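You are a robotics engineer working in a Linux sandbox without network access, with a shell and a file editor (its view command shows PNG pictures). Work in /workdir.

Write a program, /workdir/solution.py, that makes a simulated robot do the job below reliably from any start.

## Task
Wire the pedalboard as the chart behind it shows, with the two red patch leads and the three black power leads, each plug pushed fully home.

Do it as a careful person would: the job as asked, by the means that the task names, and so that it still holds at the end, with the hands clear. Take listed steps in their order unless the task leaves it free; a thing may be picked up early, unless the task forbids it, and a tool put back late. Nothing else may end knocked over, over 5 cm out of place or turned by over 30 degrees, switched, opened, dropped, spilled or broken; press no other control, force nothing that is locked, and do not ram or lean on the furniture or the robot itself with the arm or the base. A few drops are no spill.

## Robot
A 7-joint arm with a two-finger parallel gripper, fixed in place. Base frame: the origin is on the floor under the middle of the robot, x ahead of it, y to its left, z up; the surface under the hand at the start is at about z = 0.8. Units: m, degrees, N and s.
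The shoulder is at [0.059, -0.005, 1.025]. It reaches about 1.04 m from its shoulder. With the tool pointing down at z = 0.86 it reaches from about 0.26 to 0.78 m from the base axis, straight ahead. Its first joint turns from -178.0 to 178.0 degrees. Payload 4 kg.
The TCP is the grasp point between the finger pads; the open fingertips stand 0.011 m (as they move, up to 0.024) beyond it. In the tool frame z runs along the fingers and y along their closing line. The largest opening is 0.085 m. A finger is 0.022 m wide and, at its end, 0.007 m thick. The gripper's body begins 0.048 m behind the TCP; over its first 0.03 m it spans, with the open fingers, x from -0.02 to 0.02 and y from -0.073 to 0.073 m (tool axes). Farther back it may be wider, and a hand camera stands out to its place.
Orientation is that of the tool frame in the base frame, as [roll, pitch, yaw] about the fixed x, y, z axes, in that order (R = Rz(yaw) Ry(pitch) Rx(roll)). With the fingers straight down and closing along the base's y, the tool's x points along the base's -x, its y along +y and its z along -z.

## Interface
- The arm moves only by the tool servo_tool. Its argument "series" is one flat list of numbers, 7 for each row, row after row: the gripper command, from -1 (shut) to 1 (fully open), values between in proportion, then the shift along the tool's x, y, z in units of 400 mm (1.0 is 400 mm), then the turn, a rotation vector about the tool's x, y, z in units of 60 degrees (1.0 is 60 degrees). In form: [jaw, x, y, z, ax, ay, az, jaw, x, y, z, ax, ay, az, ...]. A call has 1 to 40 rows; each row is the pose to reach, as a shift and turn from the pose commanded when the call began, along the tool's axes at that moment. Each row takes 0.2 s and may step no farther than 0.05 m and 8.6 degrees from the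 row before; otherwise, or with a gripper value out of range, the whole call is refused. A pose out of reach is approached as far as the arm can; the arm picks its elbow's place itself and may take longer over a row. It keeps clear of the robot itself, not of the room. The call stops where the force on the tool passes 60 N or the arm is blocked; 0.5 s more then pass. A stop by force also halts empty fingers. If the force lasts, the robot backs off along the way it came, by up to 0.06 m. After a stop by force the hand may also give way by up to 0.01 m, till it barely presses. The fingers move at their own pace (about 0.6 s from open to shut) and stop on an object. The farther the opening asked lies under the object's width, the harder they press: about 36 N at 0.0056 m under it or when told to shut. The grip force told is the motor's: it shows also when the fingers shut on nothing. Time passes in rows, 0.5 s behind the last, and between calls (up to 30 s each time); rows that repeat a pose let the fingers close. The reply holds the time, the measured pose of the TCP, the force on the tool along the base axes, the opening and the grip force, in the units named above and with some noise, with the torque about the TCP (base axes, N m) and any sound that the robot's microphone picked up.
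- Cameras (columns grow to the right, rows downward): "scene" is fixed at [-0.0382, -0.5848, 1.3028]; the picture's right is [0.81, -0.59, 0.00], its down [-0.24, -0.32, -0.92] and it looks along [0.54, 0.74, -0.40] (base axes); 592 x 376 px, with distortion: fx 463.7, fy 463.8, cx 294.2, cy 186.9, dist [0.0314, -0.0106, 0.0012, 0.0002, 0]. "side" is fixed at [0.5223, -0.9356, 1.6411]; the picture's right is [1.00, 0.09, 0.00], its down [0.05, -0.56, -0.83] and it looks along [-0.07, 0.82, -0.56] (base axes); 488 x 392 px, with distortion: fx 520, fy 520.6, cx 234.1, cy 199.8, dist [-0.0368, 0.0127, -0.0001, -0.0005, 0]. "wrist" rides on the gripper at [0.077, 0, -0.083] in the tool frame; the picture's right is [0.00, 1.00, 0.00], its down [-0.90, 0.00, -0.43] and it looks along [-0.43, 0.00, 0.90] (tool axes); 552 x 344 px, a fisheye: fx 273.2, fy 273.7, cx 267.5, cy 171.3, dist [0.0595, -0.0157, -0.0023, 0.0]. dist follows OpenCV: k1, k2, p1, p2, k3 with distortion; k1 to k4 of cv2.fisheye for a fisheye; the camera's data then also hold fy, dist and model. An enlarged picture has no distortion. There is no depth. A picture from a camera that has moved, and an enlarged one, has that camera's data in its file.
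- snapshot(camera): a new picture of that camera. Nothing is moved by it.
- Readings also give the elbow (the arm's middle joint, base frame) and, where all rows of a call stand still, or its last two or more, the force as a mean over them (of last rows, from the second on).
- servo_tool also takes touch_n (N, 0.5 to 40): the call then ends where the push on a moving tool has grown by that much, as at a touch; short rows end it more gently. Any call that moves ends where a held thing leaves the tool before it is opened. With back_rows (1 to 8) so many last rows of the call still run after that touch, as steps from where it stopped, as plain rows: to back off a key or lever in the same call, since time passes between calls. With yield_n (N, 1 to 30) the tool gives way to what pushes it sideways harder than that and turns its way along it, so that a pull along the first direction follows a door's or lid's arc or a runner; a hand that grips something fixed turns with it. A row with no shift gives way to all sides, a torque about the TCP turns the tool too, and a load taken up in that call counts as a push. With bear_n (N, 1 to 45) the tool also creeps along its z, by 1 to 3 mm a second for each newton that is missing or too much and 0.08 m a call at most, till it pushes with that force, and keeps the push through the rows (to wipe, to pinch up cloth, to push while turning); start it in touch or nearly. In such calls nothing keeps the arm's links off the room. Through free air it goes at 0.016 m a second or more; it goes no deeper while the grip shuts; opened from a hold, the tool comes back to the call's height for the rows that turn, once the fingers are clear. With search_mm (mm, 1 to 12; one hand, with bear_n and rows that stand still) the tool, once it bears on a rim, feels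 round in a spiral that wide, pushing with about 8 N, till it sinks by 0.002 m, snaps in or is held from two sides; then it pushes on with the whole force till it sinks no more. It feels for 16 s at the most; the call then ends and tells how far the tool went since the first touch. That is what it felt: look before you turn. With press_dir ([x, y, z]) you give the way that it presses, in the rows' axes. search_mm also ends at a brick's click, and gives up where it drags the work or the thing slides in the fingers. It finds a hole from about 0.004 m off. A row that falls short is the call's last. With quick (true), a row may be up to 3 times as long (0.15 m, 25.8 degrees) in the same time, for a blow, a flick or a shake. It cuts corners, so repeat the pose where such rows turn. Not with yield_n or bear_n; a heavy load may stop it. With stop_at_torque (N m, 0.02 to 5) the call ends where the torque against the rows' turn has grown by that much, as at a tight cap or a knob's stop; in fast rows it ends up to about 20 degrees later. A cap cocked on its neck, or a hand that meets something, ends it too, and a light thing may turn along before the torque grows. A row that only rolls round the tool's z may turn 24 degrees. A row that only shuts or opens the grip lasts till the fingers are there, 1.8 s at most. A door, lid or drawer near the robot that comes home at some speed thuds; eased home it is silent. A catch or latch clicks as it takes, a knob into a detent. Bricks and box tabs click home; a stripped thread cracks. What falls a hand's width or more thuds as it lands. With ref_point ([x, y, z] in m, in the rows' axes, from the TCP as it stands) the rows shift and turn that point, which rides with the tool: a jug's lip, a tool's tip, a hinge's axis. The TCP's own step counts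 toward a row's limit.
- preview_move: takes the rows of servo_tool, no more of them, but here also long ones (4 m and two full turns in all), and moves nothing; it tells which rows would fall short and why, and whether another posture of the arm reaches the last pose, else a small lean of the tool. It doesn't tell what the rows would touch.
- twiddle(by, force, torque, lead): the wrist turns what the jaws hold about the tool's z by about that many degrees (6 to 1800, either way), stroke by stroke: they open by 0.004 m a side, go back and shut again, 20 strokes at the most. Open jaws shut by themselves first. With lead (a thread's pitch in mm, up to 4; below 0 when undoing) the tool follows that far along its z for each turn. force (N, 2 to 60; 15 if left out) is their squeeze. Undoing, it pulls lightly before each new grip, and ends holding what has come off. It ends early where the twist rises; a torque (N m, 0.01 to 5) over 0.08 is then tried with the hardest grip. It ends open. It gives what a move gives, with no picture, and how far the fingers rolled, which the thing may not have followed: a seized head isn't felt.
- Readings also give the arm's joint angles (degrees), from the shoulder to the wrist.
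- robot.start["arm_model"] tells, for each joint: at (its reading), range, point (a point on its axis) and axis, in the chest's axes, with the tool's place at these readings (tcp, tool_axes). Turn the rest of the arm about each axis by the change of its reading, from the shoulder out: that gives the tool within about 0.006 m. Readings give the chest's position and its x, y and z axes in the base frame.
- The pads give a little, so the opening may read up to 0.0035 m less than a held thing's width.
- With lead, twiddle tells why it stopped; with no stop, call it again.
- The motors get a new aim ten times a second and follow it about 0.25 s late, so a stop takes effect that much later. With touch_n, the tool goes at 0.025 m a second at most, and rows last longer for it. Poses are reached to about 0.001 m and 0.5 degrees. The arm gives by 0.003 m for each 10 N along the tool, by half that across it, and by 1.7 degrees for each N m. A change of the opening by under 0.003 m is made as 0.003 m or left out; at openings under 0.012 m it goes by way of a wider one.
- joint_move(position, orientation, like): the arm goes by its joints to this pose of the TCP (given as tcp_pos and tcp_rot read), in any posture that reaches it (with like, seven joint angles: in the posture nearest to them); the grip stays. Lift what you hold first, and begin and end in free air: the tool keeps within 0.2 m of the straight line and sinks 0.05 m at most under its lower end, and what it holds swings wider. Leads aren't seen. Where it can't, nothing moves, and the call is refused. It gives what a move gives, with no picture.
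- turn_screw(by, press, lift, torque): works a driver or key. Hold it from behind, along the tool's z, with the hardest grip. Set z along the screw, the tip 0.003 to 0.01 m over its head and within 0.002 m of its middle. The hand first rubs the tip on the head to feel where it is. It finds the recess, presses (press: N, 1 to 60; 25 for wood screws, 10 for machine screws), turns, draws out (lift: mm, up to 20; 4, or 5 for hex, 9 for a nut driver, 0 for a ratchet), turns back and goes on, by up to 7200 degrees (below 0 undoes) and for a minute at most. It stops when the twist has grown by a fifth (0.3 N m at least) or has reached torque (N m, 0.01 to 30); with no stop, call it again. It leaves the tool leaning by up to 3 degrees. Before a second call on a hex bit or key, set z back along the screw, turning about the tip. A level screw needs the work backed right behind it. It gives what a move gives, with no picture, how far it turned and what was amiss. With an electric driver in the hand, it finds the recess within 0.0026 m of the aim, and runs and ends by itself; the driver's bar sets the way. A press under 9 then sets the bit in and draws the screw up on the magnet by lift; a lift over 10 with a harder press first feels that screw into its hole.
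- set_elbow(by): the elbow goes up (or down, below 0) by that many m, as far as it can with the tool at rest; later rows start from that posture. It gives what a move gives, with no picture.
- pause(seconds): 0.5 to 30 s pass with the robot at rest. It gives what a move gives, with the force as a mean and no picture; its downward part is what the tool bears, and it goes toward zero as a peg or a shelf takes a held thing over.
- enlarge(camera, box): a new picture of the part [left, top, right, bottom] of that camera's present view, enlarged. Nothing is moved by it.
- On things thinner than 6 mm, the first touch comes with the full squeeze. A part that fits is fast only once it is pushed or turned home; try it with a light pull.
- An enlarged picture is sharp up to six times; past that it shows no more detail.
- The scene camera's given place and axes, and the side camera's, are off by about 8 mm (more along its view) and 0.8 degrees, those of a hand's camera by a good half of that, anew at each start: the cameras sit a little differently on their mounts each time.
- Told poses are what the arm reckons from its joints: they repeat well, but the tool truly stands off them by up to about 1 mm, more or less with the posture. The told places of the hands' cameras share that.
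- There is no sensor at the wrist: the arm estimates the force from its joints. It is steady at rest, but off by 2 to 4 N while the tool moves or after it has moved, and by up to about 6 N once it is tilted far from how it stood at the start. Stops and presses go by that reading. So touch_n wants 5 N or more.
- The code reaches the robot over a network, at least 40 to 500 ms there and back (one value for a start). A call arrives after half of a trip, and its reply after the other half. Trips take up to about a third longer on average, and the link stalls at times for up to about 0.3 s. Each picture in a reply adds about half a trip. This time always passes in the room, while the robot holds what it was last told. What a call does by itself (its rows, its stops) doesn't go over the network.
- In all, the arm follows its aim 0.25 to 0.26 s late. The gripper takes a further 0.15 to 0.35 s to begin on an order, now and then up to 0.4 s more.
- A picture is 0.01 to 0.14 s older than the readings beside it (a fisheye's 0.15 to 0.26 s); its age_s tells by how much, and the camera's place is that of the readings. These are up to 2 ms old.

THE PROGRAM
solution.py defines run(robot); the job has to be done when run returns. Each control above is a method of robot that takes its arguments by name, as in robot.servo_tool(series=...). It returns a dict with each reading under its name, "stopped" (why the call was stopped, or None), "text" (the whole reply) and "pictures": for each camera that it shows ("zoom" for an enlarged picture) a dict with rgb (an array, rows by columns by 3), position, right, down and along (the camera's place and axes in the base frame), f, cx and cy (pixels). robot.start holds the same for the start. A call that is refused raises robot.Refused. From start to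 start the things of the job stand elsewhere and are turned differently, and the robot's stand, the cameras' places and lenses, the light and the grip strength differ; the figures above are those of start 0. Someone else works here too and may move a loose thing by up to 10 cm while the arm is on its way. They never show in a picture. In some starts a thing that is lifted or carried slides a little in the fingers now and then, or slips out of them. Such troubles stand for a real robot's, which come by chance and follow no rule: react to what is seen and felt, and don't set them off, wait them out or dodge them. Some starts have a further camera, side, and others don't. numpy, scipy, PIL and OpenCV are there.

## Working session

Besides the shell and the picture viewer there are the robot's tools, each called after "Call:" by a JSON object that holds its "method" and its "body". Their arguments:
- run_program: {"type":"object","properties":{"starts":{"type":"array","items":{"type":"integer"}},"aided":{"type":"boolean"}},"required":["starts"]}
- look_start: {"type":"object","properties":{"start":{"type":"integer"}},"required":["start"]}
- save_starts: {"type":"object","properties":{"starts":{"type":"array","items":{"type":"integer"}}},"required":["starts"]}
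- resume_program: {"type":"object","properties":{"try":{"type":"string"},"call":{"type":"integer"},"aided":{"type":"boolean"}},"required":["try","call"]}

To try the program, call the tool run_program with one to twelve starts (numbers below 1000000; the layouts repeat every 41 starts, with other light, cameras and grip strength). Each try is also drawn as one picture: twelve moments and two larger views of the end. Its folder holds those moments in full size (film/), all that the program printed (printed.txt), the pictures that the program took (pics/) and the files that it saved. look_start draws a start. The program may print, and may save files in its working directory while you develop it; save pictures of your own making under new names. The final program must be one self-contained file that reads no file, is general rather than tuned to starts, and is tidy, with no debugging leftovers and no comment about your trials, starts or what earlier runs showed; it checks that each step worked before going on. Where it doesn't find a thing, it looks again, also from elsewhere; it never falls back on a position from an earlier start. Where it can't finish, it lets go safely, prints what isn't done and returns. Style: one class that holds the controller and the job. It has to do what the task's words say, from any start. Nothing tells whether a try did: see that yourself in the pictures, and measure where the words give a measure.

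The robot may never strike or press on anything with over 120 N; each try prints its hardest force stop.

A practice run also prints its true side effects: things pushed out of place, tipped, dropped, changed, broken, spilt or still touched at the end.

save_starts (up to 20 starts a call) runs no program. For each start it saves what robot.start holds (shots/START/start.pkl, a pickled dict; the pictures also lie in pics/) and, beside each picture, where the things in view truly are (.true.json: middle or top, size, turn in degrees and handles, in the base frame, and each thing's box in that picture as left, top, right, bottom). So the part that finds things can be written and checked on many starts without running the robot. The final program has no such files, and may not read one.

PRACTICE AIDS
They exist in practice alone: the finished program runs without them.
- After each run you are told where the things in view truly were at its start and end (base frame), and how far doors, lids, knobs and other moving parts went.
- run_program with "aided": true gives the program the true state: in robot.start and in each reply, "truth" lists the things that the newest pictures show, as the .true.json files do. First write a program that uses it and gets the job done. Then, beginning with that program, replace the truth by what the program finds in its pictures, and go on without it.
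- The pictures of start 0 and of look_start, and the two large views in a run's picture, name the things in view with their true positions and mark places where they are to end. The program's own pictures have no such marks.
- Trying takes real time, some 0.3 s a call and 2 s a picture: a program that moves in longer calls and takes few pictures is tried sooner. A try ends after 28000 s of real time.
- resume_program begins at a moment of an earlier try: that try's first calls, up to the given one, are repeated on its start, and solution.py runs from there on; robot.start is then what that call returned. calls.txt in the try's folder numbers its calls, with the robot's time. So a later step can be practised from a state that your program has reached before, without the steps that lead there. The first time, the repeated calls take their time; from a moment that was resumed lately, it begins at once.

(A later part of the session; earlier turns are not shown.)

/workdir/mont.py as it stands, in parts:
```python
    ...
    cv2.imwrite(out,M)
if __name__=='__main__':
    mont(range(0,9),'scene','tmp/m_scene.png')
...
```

View /workdir/tmp/m_scene.png

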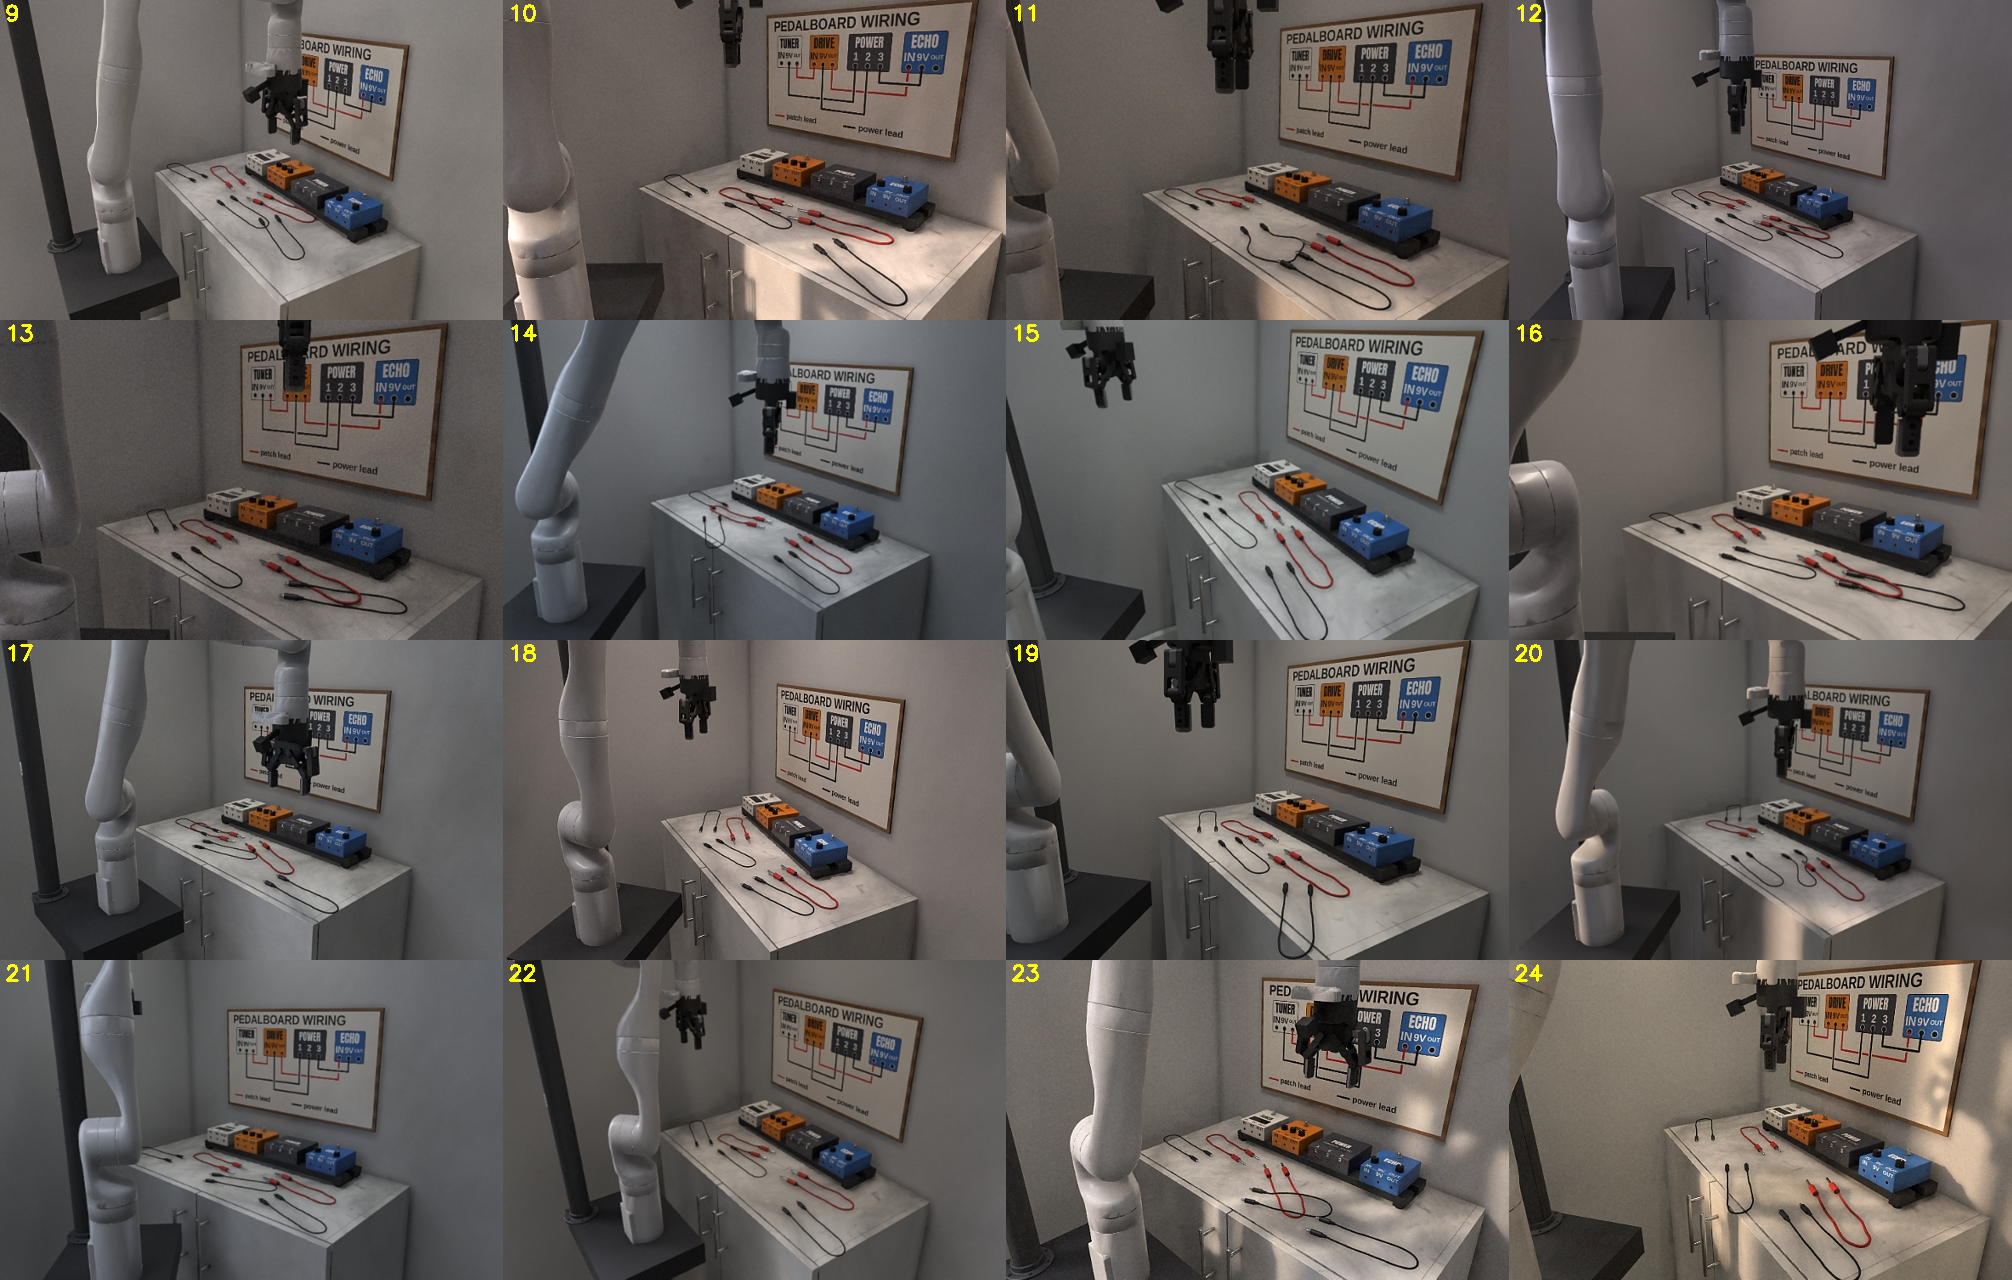

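View /workdir/tmp/m_scene2.png

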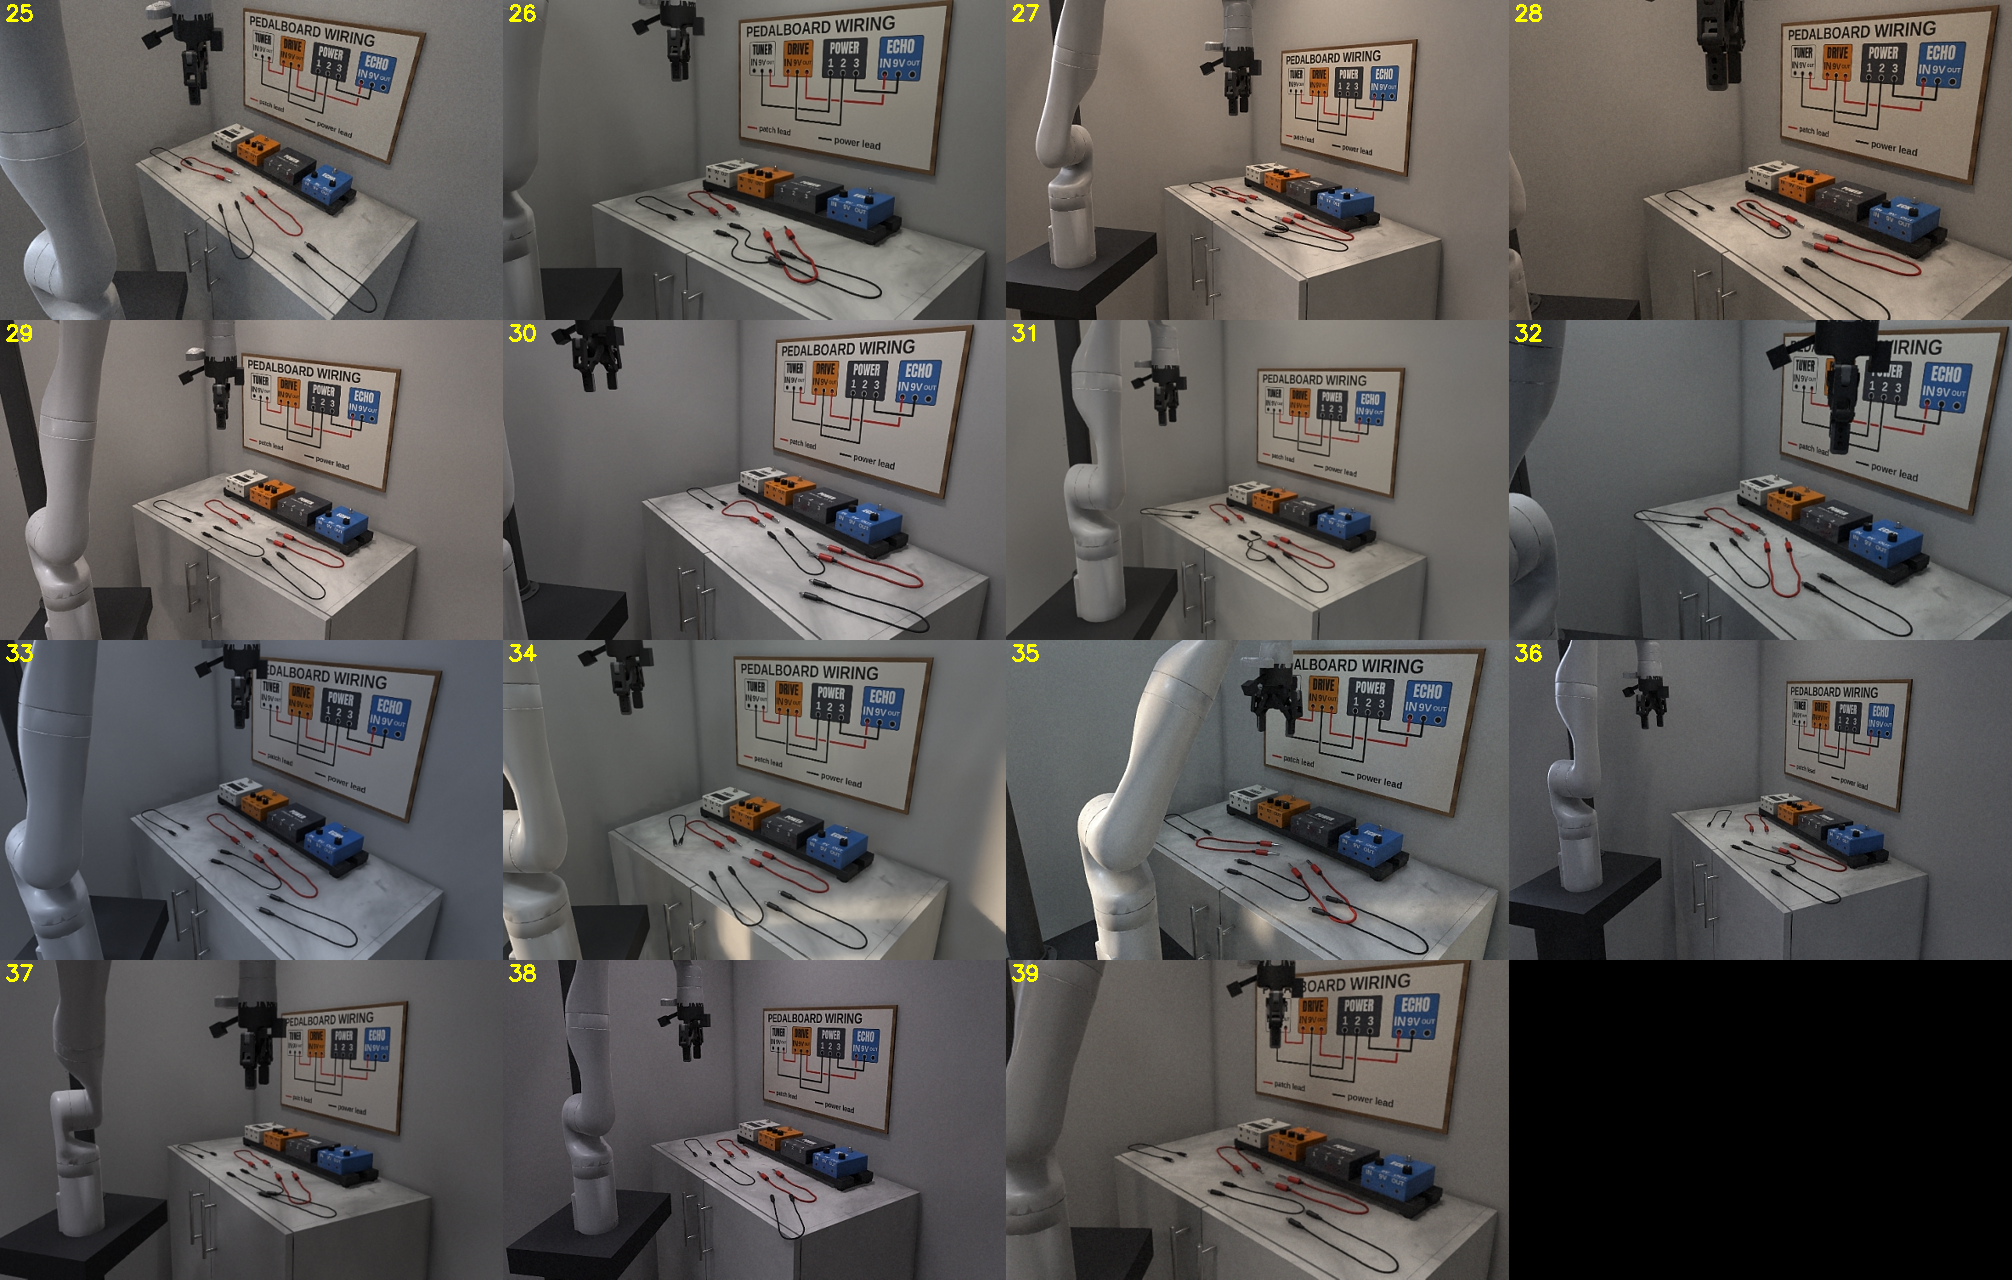

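```bash
cd /workdir && cat shots/1/pics/000_scene.true.json; echo; python3 -c "
import json,pickle,glob
for s in range(40):
    d=pickle.load(open(f'shots/{s}/start.pkl','rb'))
    th=[]
    for f in glob.glob(f'shots/{s}/pics/*.true.json'): th+=json.load(open(f))['things']
    pb=[x for x in th if x['name']=='pedalboard']
    pb=pb[0] if pb else dict(centre=0,size=0,yaw=0)
    print(s,len(d['pictures']),d['tcp_pos'],d['tcp_rot'],d['chest position'],pb['centre'],pb['size'],pb['yaw'],d['pictures']['wrist']['rgb'].shape,d['pictures']['wrist']['f'],set(x['name'] for x in th)-{'pedalboard','power plug','patch plug','red patch lead','black power lead'})
"
```

```text
{"time_s": 0.0, "things": [{"name": "red patch lead", "centre": [0.268, 0.468, 0.803], "corners": [[0.213, 0.506, 0.803], [0.301, 0.387, 0.807], [0.339, 0.417, 0.807], [0.244, 0.533, 0.803]], "top_z": 0.807, "box": [230, 205, 276, 229]}, {"name": "patch plug", "centre": [0.321, 0.361, 0.807], "size": [0.014, 0.014, 0.07], "yaw": 138.0, "tilt": 90, "foot_top_z": [0.8, 0.814], "box": [258, 226, 276, 240]}, {"name": "patch plug", "centre": [0.359, 0.391, 0.807], "size": [0.014, 0.014, 0.07], "yaw": -152.0, "tilt": 90, "foot_top_z": [0.8, 0.814], "box": [276, 222, 294, 234]}, {"name": "red patch lead", "centre": [0.6, 0.155, 0.803], "corners": [[0.551, 0.228, 0.807], [0.52, 0.192, 0.807], [0.641, 0.096, 0.802], [0.662, 0.117, 0.802]], "top_z": 0.807, "box": [364, 265, 456, 313]}, {"name": "patch plug", "centre": [0.495, 0.213, 0.807], "size": [0.014, 0.014, 0.07], "yaw": -148.0, "tilt": 90, "foot_top_z": [0.8, 0.814], "box": [334, 262, 365, 277]}, {"name": "patch plug", "centre": [0.526, 0.25, 0.807], "size": [0.014, 0.014, 0.07], "yaw": -156.0, "tilt": 90, "foot_top_z": [0.8, 0.814], "box": [350, 253, 380, 269]}, {"name":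 "black power lead", "centre": [0.159, 0.457, 0.802], "corners": [[0.11, 0.51, 0.802], [0.182, 0.367, 0.806], [0.224, 0.39, 0.806], [0.139, 0.53, 0.802]], "top_z": 0.806, "box": [188, 205, 225, 231]}, {"name": "power plug", "centre": [0.192, 0.35, 0.805], "size": [0.011, 0.011, 0.044], "yaw": -162.0, "tilt": 90, "foot_top_z": [0.8, 0.811], "box": [203, 230, 211, 239]}, {"name": "power plug", "centre": [0.234, 0.373, 0.805], "size": [0.011, 0.011, 0.044], "yaw": 50.0, "tilt": 90, "foot_top_z": [0.8, 0.811], "box": [224, 226, 232, 235]}, {"name": "black power lead", "centre": [0.414, 0.184, 0.802], "corners": [[0.355, 0.255, 0.806], [0.327, 0.216, 0.806], [0.464, 0.127, 0.802], [0.482, 0.153, 0.802]], "top_z": 0.806, "box": [260, 256, 343, 298]}, {"name": "power plug", "centre": [0.311, 0.227, 0.805], "size": [0.011, 0.011, 0.044], "yaw": -133.0, "tilt": 90, "foot_top_z": [0.8, 0.811], "box": [244, 259, 262, 268]}, {"name": "power plug", "centre": [0.339, 0.266, 0.805], "size": [0.011, 0.011, 0.044], "yaw": 77.0, "tilt": 90, "foot_top_z": [0.8, 0.811], "box": [261, 250, 279, 259]}, {"name": "black power lead", "centre": [0.585, 0.056, 0.802], "corners": [[0.52, 0.122, 0.806], [0.496, 0.08, 0.806], [0.639, 0.003, 0.802], [0.654, 0.031, 0.802]], "top_z": 0.806, "box": [353, 297, 466, 351]}, {"name": "power plug", "centre": [0.479, 0.09, 0.805], "size": [0.011, 0.011, 0.044], "yaw": -129.0, "tilt": 90, "foot_top_z": [0.8, 0.811], "box": [330, 302, 355, 314]}, {"name": "power plug", "centre": [0.503, 0.132, 0.805], "size": [0.011, 0.011, 0.044], "yaw": 82.0, "tilt": 90, "foot_top_z": [0.8, 0.811], "box": [343, 289, 368, 300]}]}
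0 3 [0.3605, -0.107, 1.1436] [179.8, 0.1, -180.0] [-0.0001, -0.0, 1.0249] [0.619, 0.053, 0.845] [0.53, 0.12, 0.09] -91.0 (344, 552, 3) 273.2 set()
1 3 [0.3616, 0.1055, 1.1643] [-180.0, 0.2, 179.9] [0.0002, -0.0, 1.0249] 0 0 0 (344, 552, 3) 273.2 set()
2 3 [0.2889, 0.2406, 1.138] [180.0, 0.2, -179.9] [0.0, 0.0001, 1.0248] [0.504, 0.409, 0.845] [0.53, 0.12, 0.09] -45.0 (344, 552, 3) 273.2 set()
3 3 [0.3803, -0.2226, 1.1328] [180.0, 0.0, 180.0] [-0.0001, -0.0002, 1.0247] 0 0 0 (344, 552, 3) 273.2 set()
4 3 [0.1564, 0.3418, 1.1398] [-180.0, 0.0, 180.0] [-0.0, 0.0, 1.0247] 0 0 0 (344, 552, 3) 273.2 set()
5 3 [0.0029, 0.3764, 1.1094] [-180.0, 0.0, 179.9] [0.0, 0.0, 1.0248] 0 0 0 (344, 552, 3) 273.2 set()
6 3 [0.2941, 0.2351, 1.1371] [179.9, 0.0, 179.9] [0.0002, -0.0, 1.0249] [0.47, 0.495, 0.845] [0.53, 0.12, 0.09] -45.0 (344, 552, 3) 273.2 set()
7 3 [0.2116, 0.3103, 1.1122] [180.0, -0.1, 180.0] [-0.0001, 0.0002, 1.025] [0.532, 0.396, 0.845] [0.53, 0.12, 0.09] -44.0 (344, 552, 3) 273.2 set()
8 3 [0.3024, 0.3462, 1.1025] [179.9, 0.0, 180.0] [0.0002, -0.0002, 1.0248] [0.431, 0.481, 0.845] [0.53, 0.12, 0.09] -47.0 (344, 552, 3) 273.2 set()
9 3 [0.4039, -0.2199, 1.0908] [180.0, 0.0, 180.0] [-0.0002, -0.0, 1.0248] [0.609, -0.047, 0.845] [0.53, 0.12, 0.09] -89.0 (344, 552, 3) 273.2 set()
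10 3 [0.3288, 0.1824, 1.1648] [-180.0, 0.0, 180.0] [0.0001, 0.0001, 1.0248] 0 0 0 (344, 552, 3) 273.2 set()
11 3 [0.3761, 0.0176, 1.1368] [-180.0, 0.1, 180.0] [-0.0003, -0.0, 1.0248] 0 0 0 (344, 552, 3) 273.2 set()
12 3 [0.3452, 0.1491, 1.1312] [-180.0, 0.0, -180.0] [-0.0, 0.0002, 1.0247] 0 0 0 (344, 552, 3) 273.2 set()
13 3 [0.3672, 0.0836, 1.1673] [-180.0, 0.1, 179.9] [-0.0001, 0.0001, 1.0248] 0 0 0 (344, 552, 3) 273.2 set()
14 3 [0.5061, 0.1666, 1.1046] [180.0, 0.0, 180.0] [0.0001, 0.0, 1.0246] [0.563, 0.483, 0.845] [0.53, 0.12, 0.09] -43.0 (344, 552, 3) 273.2 set()
15 3 [0.049, 0.3728, 1.1252] [180.0, 0.0, -180.0] [0.0, 0.0001, 1.0246] 0 0 0 (344, 552, 3) 273.2 set()
16 3 [0.4583, 0.0354, 1.0936] [-180.0, 0.1, -180.0] [-0.0001, 0.0, 1.025] 0 0 0 (344, 552, 3) 273.2 set()
17 3 [0.3132, -0.3367, 1.0766] [-180.0, 0.0, 180.0] [-0.0, 0.0001, 1.0248] 0 0 0 (344, 552, 3) 273.2 set()
18 3 [0.1785, 0.3312, 1.1733] [-180.0, 0.0, -180.0] [0.0002, -0.0, 1.025] [0.393, 0.528, 0.845] [0.53, 0.12, 0.09] -50.0 (344, 552, 3) 273.2 set()
19 3 [0.3757, 0.0267, 1.1267] [180.0, 0.0, 179.9] [-0.0002, -0.0, 1.0247] 0 0 0 (344, 552, 3) 273.2 set()
20 3 [0.4467, 0.1101, 1.1194] [179.9, 0.2, -180.0] [0.0001, 0.0001, 1.0246] 0 0 0 (344, 552, 3) 273.2 set()
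21 3 [0.0121, 0.376, 1.169] [179.9, 0.0, 179.8] [-0.0001, 0.0, 1.0248] 0 0 0 (344, 552, 3) 273.2 set()
22 3 [0.373, 0.2884, 1.1331] [180.0, 0.0, -180.0] [-0.0, 0.0001, 1.0247] 0 0 0 (344, 552, 3) 273.2 set()
23 3 [0.4149, -0.1984, 1.1124] [-180.0, 0.0, -180.0] [-0.0001, -0.0001, 1.0248] [0.614, -0.06, 0.845] [0.53, 0.12, 0.09] -90.0 (344, 552, 3) 273.2 set()
24 3 [0.4246, 0.3389, 1.0872] [180.0, 0.0, 180.0] [0.0, 0.0002, 1.0248] [0.53, 0.555, 0.845] [0.53, 0.12, 0.09] -44.0 (344, 552, 3) 273.2 set()
25 3 [0.2128, 0.3097, 1.1762] [180.0, 0.0, 180.0] [0.0001, 0.0002, 1.0249] 0 0 0 (344, 552, 3) 273.2 set()
26 3 [0.2751, 0.3518, 1.1266] [179.9, 0.0, 179.8] [-0.0001, -0.0, 1.0247] [0.522, 0.415, 0.845] [0.53, 0.12, 0.09] -44.0 (344, 552, 3) 273.2 set()
27 3 [0.4253, 0.1745, 1.1029] [180.0, 0.1, -180.0] [0.0, 0.0002, 1.0247] [0.55, 0.419, 0.845] [0.53, 0.12, 0.09] -46.0 (344, 552, 3) 273.2 set()
28 3 [0.3734, 0.05, 1.1676] [179.9, 0.1, 180.0] [0.0001, 0.0, 1.0249] 0 0 0 (344, 552, 3) 273.2 set()
29 3 [0.3592, 0.2871, 1.1707] [180.0, 0.0, 180.0] [-0.0, -0.0001, 1.0248] [0.547, 0.5, 0.845] [0.53, 0.12, 0.09] -48.0 (344, 552, 3) 273.2 set()
30 3 [0.061, 0.3714, 1.1483] [-180.0, 0.0, -179.9] [-0.0001, 0.0001, 1.0247] 0 0 0 (344, 552, 3) 273.2 set()
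31 3 [0.1087, 0.3604, 1.1245] [-180.0, 0.0, 180.0] [0.0, 0.0001, 1.0246] 0 0 0 (344, 552, 3) 273.2 set()
32 3 [0.4233, 0.1803, 1.1216] [-180.0, 0.0, 180.0] [0.0001, -0.0, 1.0247] 0 0 0 (344, 552, 3) 273.2 set()
33 3 [0.3404, 0.3228, 1.1704] [-180.0, 0.0, 179.9] [0.0001, 0.0, 1.0248] [0.436, 0.491, 0.845] [0.53, 0.12, 0.09] -47.0 (344, 552, 3) 273.2 set()
34 3 [0.1462, 0.3464, 1.1735] [-180.0, -0.1, 179.8] [0.0001, -0.0001, 1.0247] 0 0 0 (344, 552, 3) 273.2 set()
35 3 [0.527, 0.1309, 1.0943] [-180.0, 0.0, -180.0] [0.0001, -0.0, 1.0247] [0.606, 0.093, 0.845] [0.53, 0.12, 0.09] -91.0 (344, 552, 3) 273.2 set()
36 3 [0.0694, 0.369, 1.1294] [-180.0, 0.0, 179.9] [-0.0001, 0.0, 1.0249] 0 0 0 (344, 552, 3) 273.2 set()
37 3 [0.487, 0.0115, 1.101] [-180.0, 0.0, -180.0] [-0.0, -0.0001, 1.025] 0 0 0 (344, 552, 3) 273.2 set()
38 3 [0.2131, 0.3104, 1.1318] [179.9, 0.0, 180.0] [-0.0002, 0.0001, 1.0247] [0.509, 0.404, 0.845] [0.53, 0.12, 0.09] -47.0 (344, 552, 3) 273.2 set()
39 3 [0.4123, 0.3074, 1.1171] [180.0, 0.0, -180.0] [-0.0, -0.0001, 1.0249] [0.528, 0.392, 0.845] [0.53, 0.12, 0.09] -47.0 (344, 552, 3) 273.2 set()
```

```bash
cd /workdir && cat > solution.py <<'E'
import numpy as np, pickle, time, cv2
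from scipy.spatial.transform import Rotation as Rot

def pose(r):
    return np.array(r['tcp_pos']), Rot.from_euler('xyz', r['tcp_rot'], degrees=True).as_matrix()

def toolR(yaw, tilt=0.0):
    # yaw: heading of -x tool; tilt: fingers lean forward
    R0=np.array([[-1,0,0],[0,1,0],[0,0,-1.]])
    return Rot.from_euler('z',yaw,degrees=True).as_matrix()@Rot.from_euler('y',-tilt,degrees=True).as_matrix()@R0

class C:
    def __init__(s,robot):
        s.robot=robot; s.last=robot.start; s.p,s.R=pose(robot.start); s.g=1.0; s.n=0
    def move(s,p,R,g=None,step=0.04,astep=8.0,**kw):
        if g is not None: s.g=g
        d=s.R.T@(np.array(p)-s.p); rv=Rot.from_matrix(s.R.T@R).as_rotvec(degrees=True)
        n=max(1,int(np.ceil(max(np.linalg.norm(d)/step,np.linalg.norm(rv)/astep))))
        rows=[]
        for i in range(1,n+1):
            rows+= [s.g]+list(d*i/n/0.4)+list(rv*i/n/60)
        t=time.time()
        r=s.robot.servo_tool(series=[float(x) for x in rows],**kw)
        print('move',np.round(p,4),'real',round(time.time()-t,2),list(r.get('pictures',{}).keys()));print(r['text'])
        s.p,s.R=np.array(p,float),R; s.last=r
        return r
    def save(s,r,name):
        pickle.dump(r,open(name+'.pkl','wb'))

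def run(robot):
    c=C(robot)
    print([a for a in dir(robot) if not a.startswith('_')])
    print(robot.start.keys())
    r=c.move([0.48,0.05,1.0],toolR(0,0))
    print(r.keys(), r.get('truth'))
    t=time.time(); r=robot.snapshot(camera='wrist'); print(time.time()-t, r['text'], r.keys()); c.save(r,'a0')
    for k,y in enumerate([0.25,0.14,0.02,-0.12]):
        c.move([0.52,y,0.90],toolR(0,20))
        t=time.time(); r=robot.snapshot(camera='wrist'); c.save(r,f'b{k}')
        t=time.time(); r=robot.enlarge(camera='wrist',box=[170,60,380,260]); print(time.time()-t, r['text'],{a:(b.shape if a=='rgb' else b) for a,b in r['pictures']['zoom'].items()}); c.save(r,f'z{k}')
    c.move([0.45,0.05,1.1],toolR(0,0))
E
```

```text
(no output)
```

Call:
{"method": "run_program", "body": {"starts": [0], "aided": true}}

```text
start 0: the program ran to its end; ended at 13 s after 15 calls; force stops 0; side effects: none; picture: runs/003_start0/film.png
truly, at the start (base frame, m): red patch lead middle [0.482, 0.27, 0.803]; patch plug middle [0.47, 0.152, 0.807], turned 105.0 degrees; patch plug middle [0.518, 0.156, 0.807], turned 175.0 degrees; red patch lead middle [0.461, -0.103, 0.804]; patch plug middle [0.438, 0.015, 0.807], turned 178.0 degrees; patch plug middle [0.486, 0.014, 0.807], turned 179.0 degrees; black power lead middle [0.339, 0.38, 0.802]; power plug middle [0.338, 0.268, 0.805], turned -179.0 degrees; power plug middle [0.384, 0.278, 0.805], turned 107.0 degrees; black power lead middle [0.404, 0.05, 0.802]; power plug middle [0.378, 0.157, 0.805], turned 176.0 degrees; power plug middle [0.426, 0.16, 0.805], turned 14.0 degrees; black power lead middle [0.43, -0.216, 0.802]; power plug middle [0.414, -0.105, 0.805], turned 166.0 degrees; power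 plug middle [0.462, -0.109, 0.805], turned 5.0 degrees; pedalboard middle [0.619, 0.053, 0.845], turned -91.0 degrees
truly, at the end (base frame, m): red patch lead middle [0.482, 0.27, 0.803]; patch plug middle [0.47, 0.152, 0.807], turned 105.0 degrees; patch plug middle [0.518, 0.156, 0.807], turned 175.0 degrees; red patch lead middle [0.461, -0.103, 0.804]; patch plug middle [0.438, 0.015, 0.807], turned 178.0 degrees; patch plug middle [0.486, 0.014, 0.807], turned 179.0 degrees; black power lead middle [0.339, 0.38, 0.802]; power plug middle [0.338, 0.268, 0.805], turned -179.0 degrees; power plug middle [0.384, 0.278, 0.805], turned 107.0 degrees; black power lead middle [0.404, 0.05, 0.802]; power plug middle [0.378, 0.157, 0.805], turned 176.0 degrees; power plug middle [0.426, 0.16, 0.805], turned 14.0 degrees; black power lead middle [0.43, -0.216, 0.802]; power plug middle [0.414, -0.105, 0.805], turned 166.0 degrees; power plug middle [0.462, -0.109, 0.805], turned 5.0 degrees; pedalboard middle [0.619, 0.053, 0.845], turned -91.0 degrees
0.2219, 1.366]
joints allow a turn about the tool's z of: [40.0, -360.0]
chest position: [-0.0001, -0.0, 1.0249]
chest axes: [[1.0, -0.0001, 0.0], [0.0001, 1.0, 0.0], [0.0, 0.0, 1.0]]
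0.79667067527771 2.39 times; it has an f, cx and cy of its own {'position': array([0.4188, 0.1402, 0.9526]), 'right': array([ 2.8e-03,  1.0e+00, -6.0e-04]), 'down': array([ 0.7031, -0.0015,  0.7111]), 'along': array([ 0.7111, -0.0025, -0.7031]), 'f': 654.3, 'cx': 254.3, 'cy': 307.9, 'age_s': 0.26, 'rgb': (552, 552, 3)}
move [0.52 0.02 0.9 ] real 0.71 []
time: 8.4
tcp_pos: [0.52, 0.0201, 0.8996]
tcp_rot: [179.9, 19.8, 179.9]
force: [1.2, -0.2, 0.7]
moment: [0.04, -0.04, 0.07]
opening: 0.0853
gripper_force: 0.0
joint angles: [47.3, 29.1, 61.7, 118.9, -51.9, 36.1, -133.1]
elbow: [0.2081, 0.1481, 1.39]
joints allow a turn about the tool's z of: [60.0, -360.0]
chest position: [-0.0001, -0.0, 1.0249]
chest axes: [[1.0, 0.0, 0.0], [0.0, 1.0, 0.0], [0.0, 0.0, 1.0]]
0.7295370101928711 2.39 times; it has an f, cx and cy of its own {'position': array([0.4186, 0.0202, 0.9524]), 'right': array([ 0.0039,  1.    , -0.001 ]), 'down': array([ 0.703 , -0.002 ,  0.7112]), 'along': array([ 0.7112, -0.0035, -0.703 ]), 'f': 654.3, 'cx': 254.3, 'cy': 307.9, 'age_s': 0.241, 'rgb': (552, 552, 3)}
move [ 0.52 -0.12  0.9 ] real 0.8 []
time: 10.5
tcp_pos: [0.52, -0.1202, 0.9001]
tcp_rot: [179.9, 19.9, 180.0]
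force: [0.7, 1.3, 0.9]
moment: [-0.27, -0.04, -0.12]
opening: 0.0853
gripper_force: 0.0
joint angles: [21.2, 29.3, 56.2, 115.5, -55.1, 41.6, -111.5]
elbow: [0.2601, 0.068, 1.389]
joints allow a turn about the tool's z of: [70.0, -360.0]
chest position: [-0.0001, -0.0, 1.0249]
chest axes: [[1.0, 0.0, 0.0], [0.0, 1.0, 0.0], [0.0, 0.0, 1.0]]
0.6454484462738037 2.39 times; it has an f, cx and cy of its own {'position': array([ 0.4181, -0.1196,  0.9523]), 'right': array([ 0.0032,  1.    , -0.0017]), 'down': array([ 0.7025, -0.001 ,  0.7117]), 'along': array([ 0.7116, -0.0034, -0.7025]), 'f': 654.3, 'cx': 254.3, 'cy': 307.9, 'age_s': 0.257, 'rgb': (552, 552, 3)}
move [0.45 0.05 1.1 ] real 0.99 []
time: 13.2
tcp_pos: [0.4505, 0.0495, 1.1003]
tcp_rot: [-179.8, 0.3, 179.9]
force: [0.5, -0.9, 0.0]
moment: [0.25, -0.02, -0.02]
opening: 0.0853
gripper_force: 0.1
joint angles: [61.8, 22.3, 80.4, 86.0, -21.9, 89.7, -162.3]
elbow: [0.1471, 0.1411, 1.412]
joints allow a turn about the tool's z of: [40.0, -360.0]
chest position: [-0.0001, -0.0, 1.0249]
chest axes: [[1.0, 0.0, 0.0], [0.0, 1.0, 0.0], [0.0, 0.0, 1.0]]
```

```bash
cd /workdir && ls -R runs/003_start0 | head -60; head -c 5000 runs/003_start0/printed.txt; cat runs/003_start0/calls.txt
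```

```text
runs/003_start0:
a0.pkl
b0.pkl
b1.pkl
b2.pkl
b3.pkl
calls.txt
film
film.png
pics
printed.txt
solution.py
z0.pkl
z1.pkl
z2.pkl
z3.pkl

runs/003_start0/film:
00_0s.png
01_0s.png
02_6s.png
03_6s.png
04_6s.png
05_6s.png
06_13s.png
07_13s.png
08_13s.png
09_13s.png
10_13s.png
11_13s.png

runs/003_start0/pics:
000_scene.json
000_scene.png
000_side.json
000_side.png
000_wrist.json
000_wrist.png
002_wrist.json
002_wrist.png
004_wrist.json
004_wrist.png
005_zoom.json
005_zoom.png
008_wrist.json
008_wrist.png
009_zoom.json
009_zoom.png
011_wrist.json
011_wrist.png
012_zoom.json
012_zoom.png
014_wrist.json
014_wrist.png
015_zoom.json
015_zoom.png
['Refused', 'start']
dict_keys(['stopped', 'text', 'time', 'tcp_pos', 'tcp_rot', 'force', 'moment', 'opening', 'gripper_force', 'joint angles', 'elbow', 'chest position', 'chest axes', 'truth', 'pictures', 'arm_model'])
move [0.48 0.05 1.  ] real 1.12 []
time: 2.2
tcp_pos: [0.4802, 0.0502, 1.0]
tcp_rot: [179.9, -0.1, 179.8]
force: [0.1, -1.1, 1.4]
moment: [0.23, -0.22, 0.15]
opening: 0.0853
gripper_force: 0.0
joint angles: [30.8, 19.5, 33.3, 94.3, -11.3, 69.6, -175.3]
elbow: [0.1869, 0.0679, 1.42]
joints allow a turn about the tool's z of: [0.0, -360.0]
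chest position: [-0.0002, -0.0, 1.0249]
chest axes: [[1.0, 0.0, 0.0001], [0.0, 1.0, 0.0], [-0.0001, 0.0, 1.0]]
dict_keys(['stopped', 'text', 'time', 'tcp_pos', 'tcp_rot', 'force', 'moment', 'opening', 'gripper_force', 'joint angles', 'elbow', "joints allow a turn about the tool's z of", 'chest position', 'chest axes', 'truth', 'pictures']) [{'name': 'red patch lead', 'centre': [0.482, 0.27, 0.803], 'corners': [[0.497, 0.338, 0.803], [0.456, 0.331, 0.803], [0.467, 0.184, 0.807], [0.514, 0.189, 0.807]], 'top_z': 0.807}, {'name': 'patch plug', 'centre': [0.47, 0.152, 0.807], 'size': [0.014, 0.014, 0.07], 'yaw': 105.0, 'tilt': 90, 'foot_top_z': [0.8, 0.814]}, {'name': 'patch plug', 'centre': [0.518, 0.156, 0.807], 'size': [0.014, 0.014, 0.07], 'yaw': 175.0, 'tilt': 90, 'foot_top_z': [0.8, 0.814]}, {'name': 'red patch lead', 'centre': [0.461, -0.103, 0.804], 'corners': [[0.486, -0.019, 0.807], [0.437, -0.018, 0.807], [0.443, -0.172, 0.806], [0.473, -0.175, 0.805]], 'top_z': 0.807}, {'name': 'patch plug', 'centre': [0.438, 0.015, 0.807], 'size': [0.014, 0.014, 0.07], 'yaw': 178.0, 'tilt': 90, 'foot_top_z': [0.8, 0.814]}, {'name': 'patch plug', 'centre': [0.486, 0.014, 0.807], 'size': [0.014, 0.014, 0.07], 'yaw': 179.0, 'tilt': 90, 'foot_top_z': [0.8, 0.814]}, {'name': 'black power lead', 'centre': [0.339, 0.38, 0.802], 'corners': [[0.342, 0.456, 0.802], [0.308, 0.445, 0.802], [0.333, 0.287, 0.806], [0.38, 0.297, 0.806]], 'top_z': 0.806}, {'name': 'power plug', 'centre': [0.338, 0.268, 0.805], 'size': [0.011, 0.011, 0.044], 'yaw': -179.0, 'tilt': 90, 'foot_top_z': [0.8, 0.811]}, {'name': 'power plug', 'centre': [0.384, 0.278, 0.805], 'size': [0.011, 0.011, 0.044], 'yaw': 107.0, 'tilt': 90, 'foot_top_z': [0.8, 0.811]}, {'name': 'black power lead', 'centre': [0.404, 0.05, 0.802],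 'corners': [[0.427, 0.14, 0.806], [0.379, 0.138, 0.806], [0.386, -0.024, 0.802], [0.417, -0.022, 0.802]], 'top_z': 0.806}, {'name': 'power plug', 'centre': [0.378, 0.157, 0.805], 'size': [0.011, 0.011, 0.044], 'yaw': 176.0, 'tilt': 90, 'foot_top_z': [0.8, 0.811]}, {'name': 'power plug', 'centre': [0.426, 0.16, 0.805], 'size': [0.011, 0.011, 0.044], 'yaw': 14.0, 'tilt': 90, 'foot_top_z': [0.8, 0.811]}, {'name': 'black power lead', 'centre': [0.43, -0.216, 0.802], 'corners': [[0.413, -0.125, 0.806], [0.406, -0.287, 0.802], [0.441, -0.287, 0.802], [0.46, -0.129, 0.806]], 'top_z': 0.806}, {'name': 'power plug', 'centre': [0.414, -0.105, 0.805], 'size': [0.011, 0.011, 0.044], 'yaw': 166.0, 'tilt': 90, 'foot_top_z': [0.8, 0.811]}, {'name': 'power plug', 'centre': [0.462, -0.109, 0.805], 'size': [0.011, 0.011, 0.044], 'yaw': 5.0, 'tilt': 90, 'foot_top_z': [0.8, 0.811]}, {'name': 'pedalboard', 'centre': [0.619, 0.053, 0.845], 'size': [0.53, 0.12, 0.09], 'yaw': -91.0, 'tilt': 0, 'foot_top_z': [0.8, 0.89]}]
0.9034216403961182 taken dict_keys(['stopped', 'text', 'taken', 'truth', 'pictures'])
move [0.52 0.25 0.9 ] real 1.0 []
time: 4.4
tcp_pos: [0.5206, 0.2502, 0.8997]
tcp_rot: [-179.8, 19.9, 179.9]
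force: [0.1, 0.8, 0.1]
moment: [-0.14, -0.16, 0.12]
opening: 0.0853
gripper_force: 0.1
joint angles: [74.9, 40.1, 63.0, 104.3, -42.1, 42.0, -175.7]
elbow: [0.141, 0.2639, 1.343]
joints allow a turn about the tool's z of: [20.0, -360.0]
chest position: [-0.0001, -0.0, 1.0249]
chest axes: [[1.0, 0.0, 0.0], [0.0, 1.0, 0.0], [0.0, 0.0, 1.0]]
0.7476100921630859 2.39 times; it has an f, cx and cy of its own {'position': array([0.4187, 0.2501, 0.9519]), 'right': array([ 3.2e-03,  1.0e+00, -5.0e-04]), 'down': array([ 0.7029, -0.0019,  0.7113]), 'along': array([ 0.7113, -0.0027, -0.7029]), 'f': 654.3, 'cx': 254.3, 'cy': 307.9, 'age_s': 0.251, 'rgb': (552, 552, 3)}
move [0.52 0.14 0.9 ] real 0.87 []
time: 6.5
tcp_pos: [0.5203, 0.14, 0.9]
tcp_rot: [179.9, 19.8, 179.9]
force: [-0.3, 0.7, 1.0]
moment: [-0.07, 0.11, 0.12]
opening: 0.0853
gripper_force: 0.0
joint angles: [66.4, 35.0, 66.6, 114.3, -49.4, 38.7, -153.5]
elbow: [0.167, 0.2219, 1.366]
joints allow a turn about the tool's z of: [40.0, -360.0]
chest position: [-0.0001, -0.0, 1.0249]
chest axes: [[1.0, -0.0001, 0.0], [0.0001, 1.0, 0.0], [0.0, 0.0, 1.0]]
0.79667067527771 2.39 times; it has an f, cx and cy of its own {'position': array([0.4188, 0.1402, 0.9526]), 'right': array([ 2.8e-03,  1.0e+00, -6.0e-04]), 'down': array([ 0.7031, -0.0015,  0.7111]), 'along': array([ 0.7111, -0.0025, -0.7031]), 'f': 654.3, 'cx': 254.3, 'cy': 307.9, 'age_s': 0.26, 'rgb': (552, 5521 2.2 s servo_tool
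2 2.4 s snapshot
3 4.4 s servo_tool
4 4.6 s snapshot
5 5.0 s enlarge
6 6.5 s servo_tool
7 6.7 s snapshot
8 7.0 s enlarge
9 8.4 s servo_tool
10 8.6 s snapshot
11 8.9 s enlarge
12 10.5 s servo_tool
13 10.7 s snapshot
14 11.0 s enlarge
15 13.2 s servo_tool
```

View /workdir/runs/003_start0/film.png

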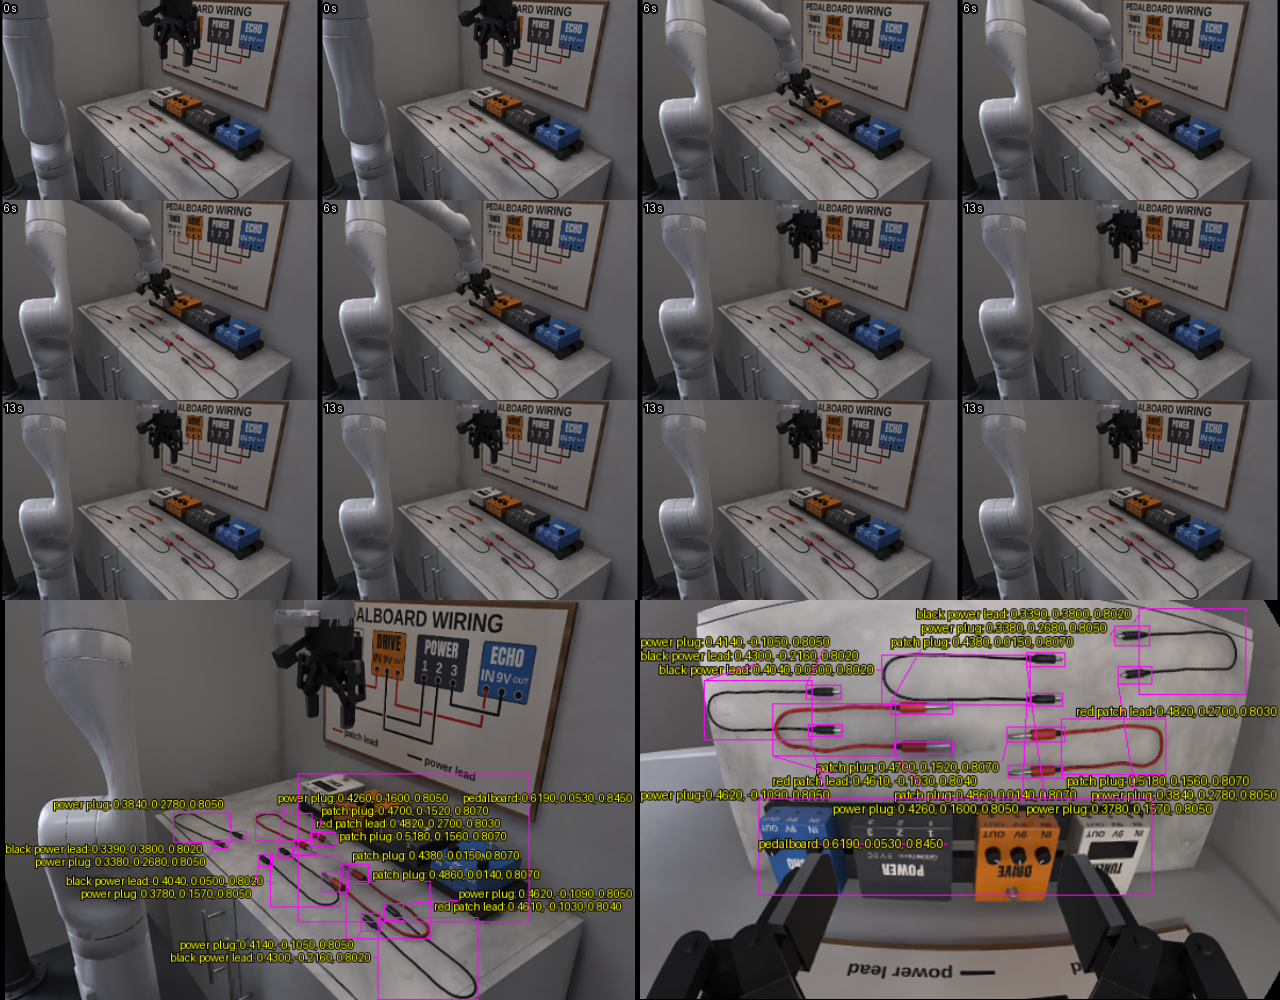

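```bash
cd /workdir && cat > grid.py <<'E'
import sys,cv2,numpy as np
def grid(ims,out,cols=2,labels=None):
    H=max(i.shape[0] for i in ims);W=max(i.shape[1] for i in ims)
    rows=(len(ims)+cols-1)//cols
    M=np.zeros((rows*H,cols*W,3),np.uint8)
    for k,i in enumerate(ims):
        i=i.copy()
        if i.ndim==2: i=cv2.cvtColor(i,cv2.COLOR_GRAY2BGR)
        if labels: cv2.putText(i,str(labels[k]),(3,14),0,0.45,(0,255,255),1)
        M[k//cols*H:k//cols*H+i.shape[0],k%cols*W:k%cols*W+i.shape[1]]=i
    cv2.imwrite(out,M)
if __name__=='__main__':
    out=sys.argv[1];cols=int(sys.argv[2]);sc=float(sys.argv[3])
    fs=sys.argv[4:]
    grid([cv2.resize(cv2.imread(f),None,fx=sc,fy=sc,interpolation=cv2.INTER_CUBIC if sc>1 else cv2.INTER_AREA) for f in fs],out,cols,[f.split('/')[-1] for f in fs])
E
R=runs/003_start0/pics; python3 grid.py tmp/a.png 2 1.5 $R/004_wrist.png $R/008_wrist.png $R/011_wrist.png $R/014_wrist.png;  python3 grid.py tmp/b.png 2 1.3 $R/*zoom.png
```

```text
(no output)
```

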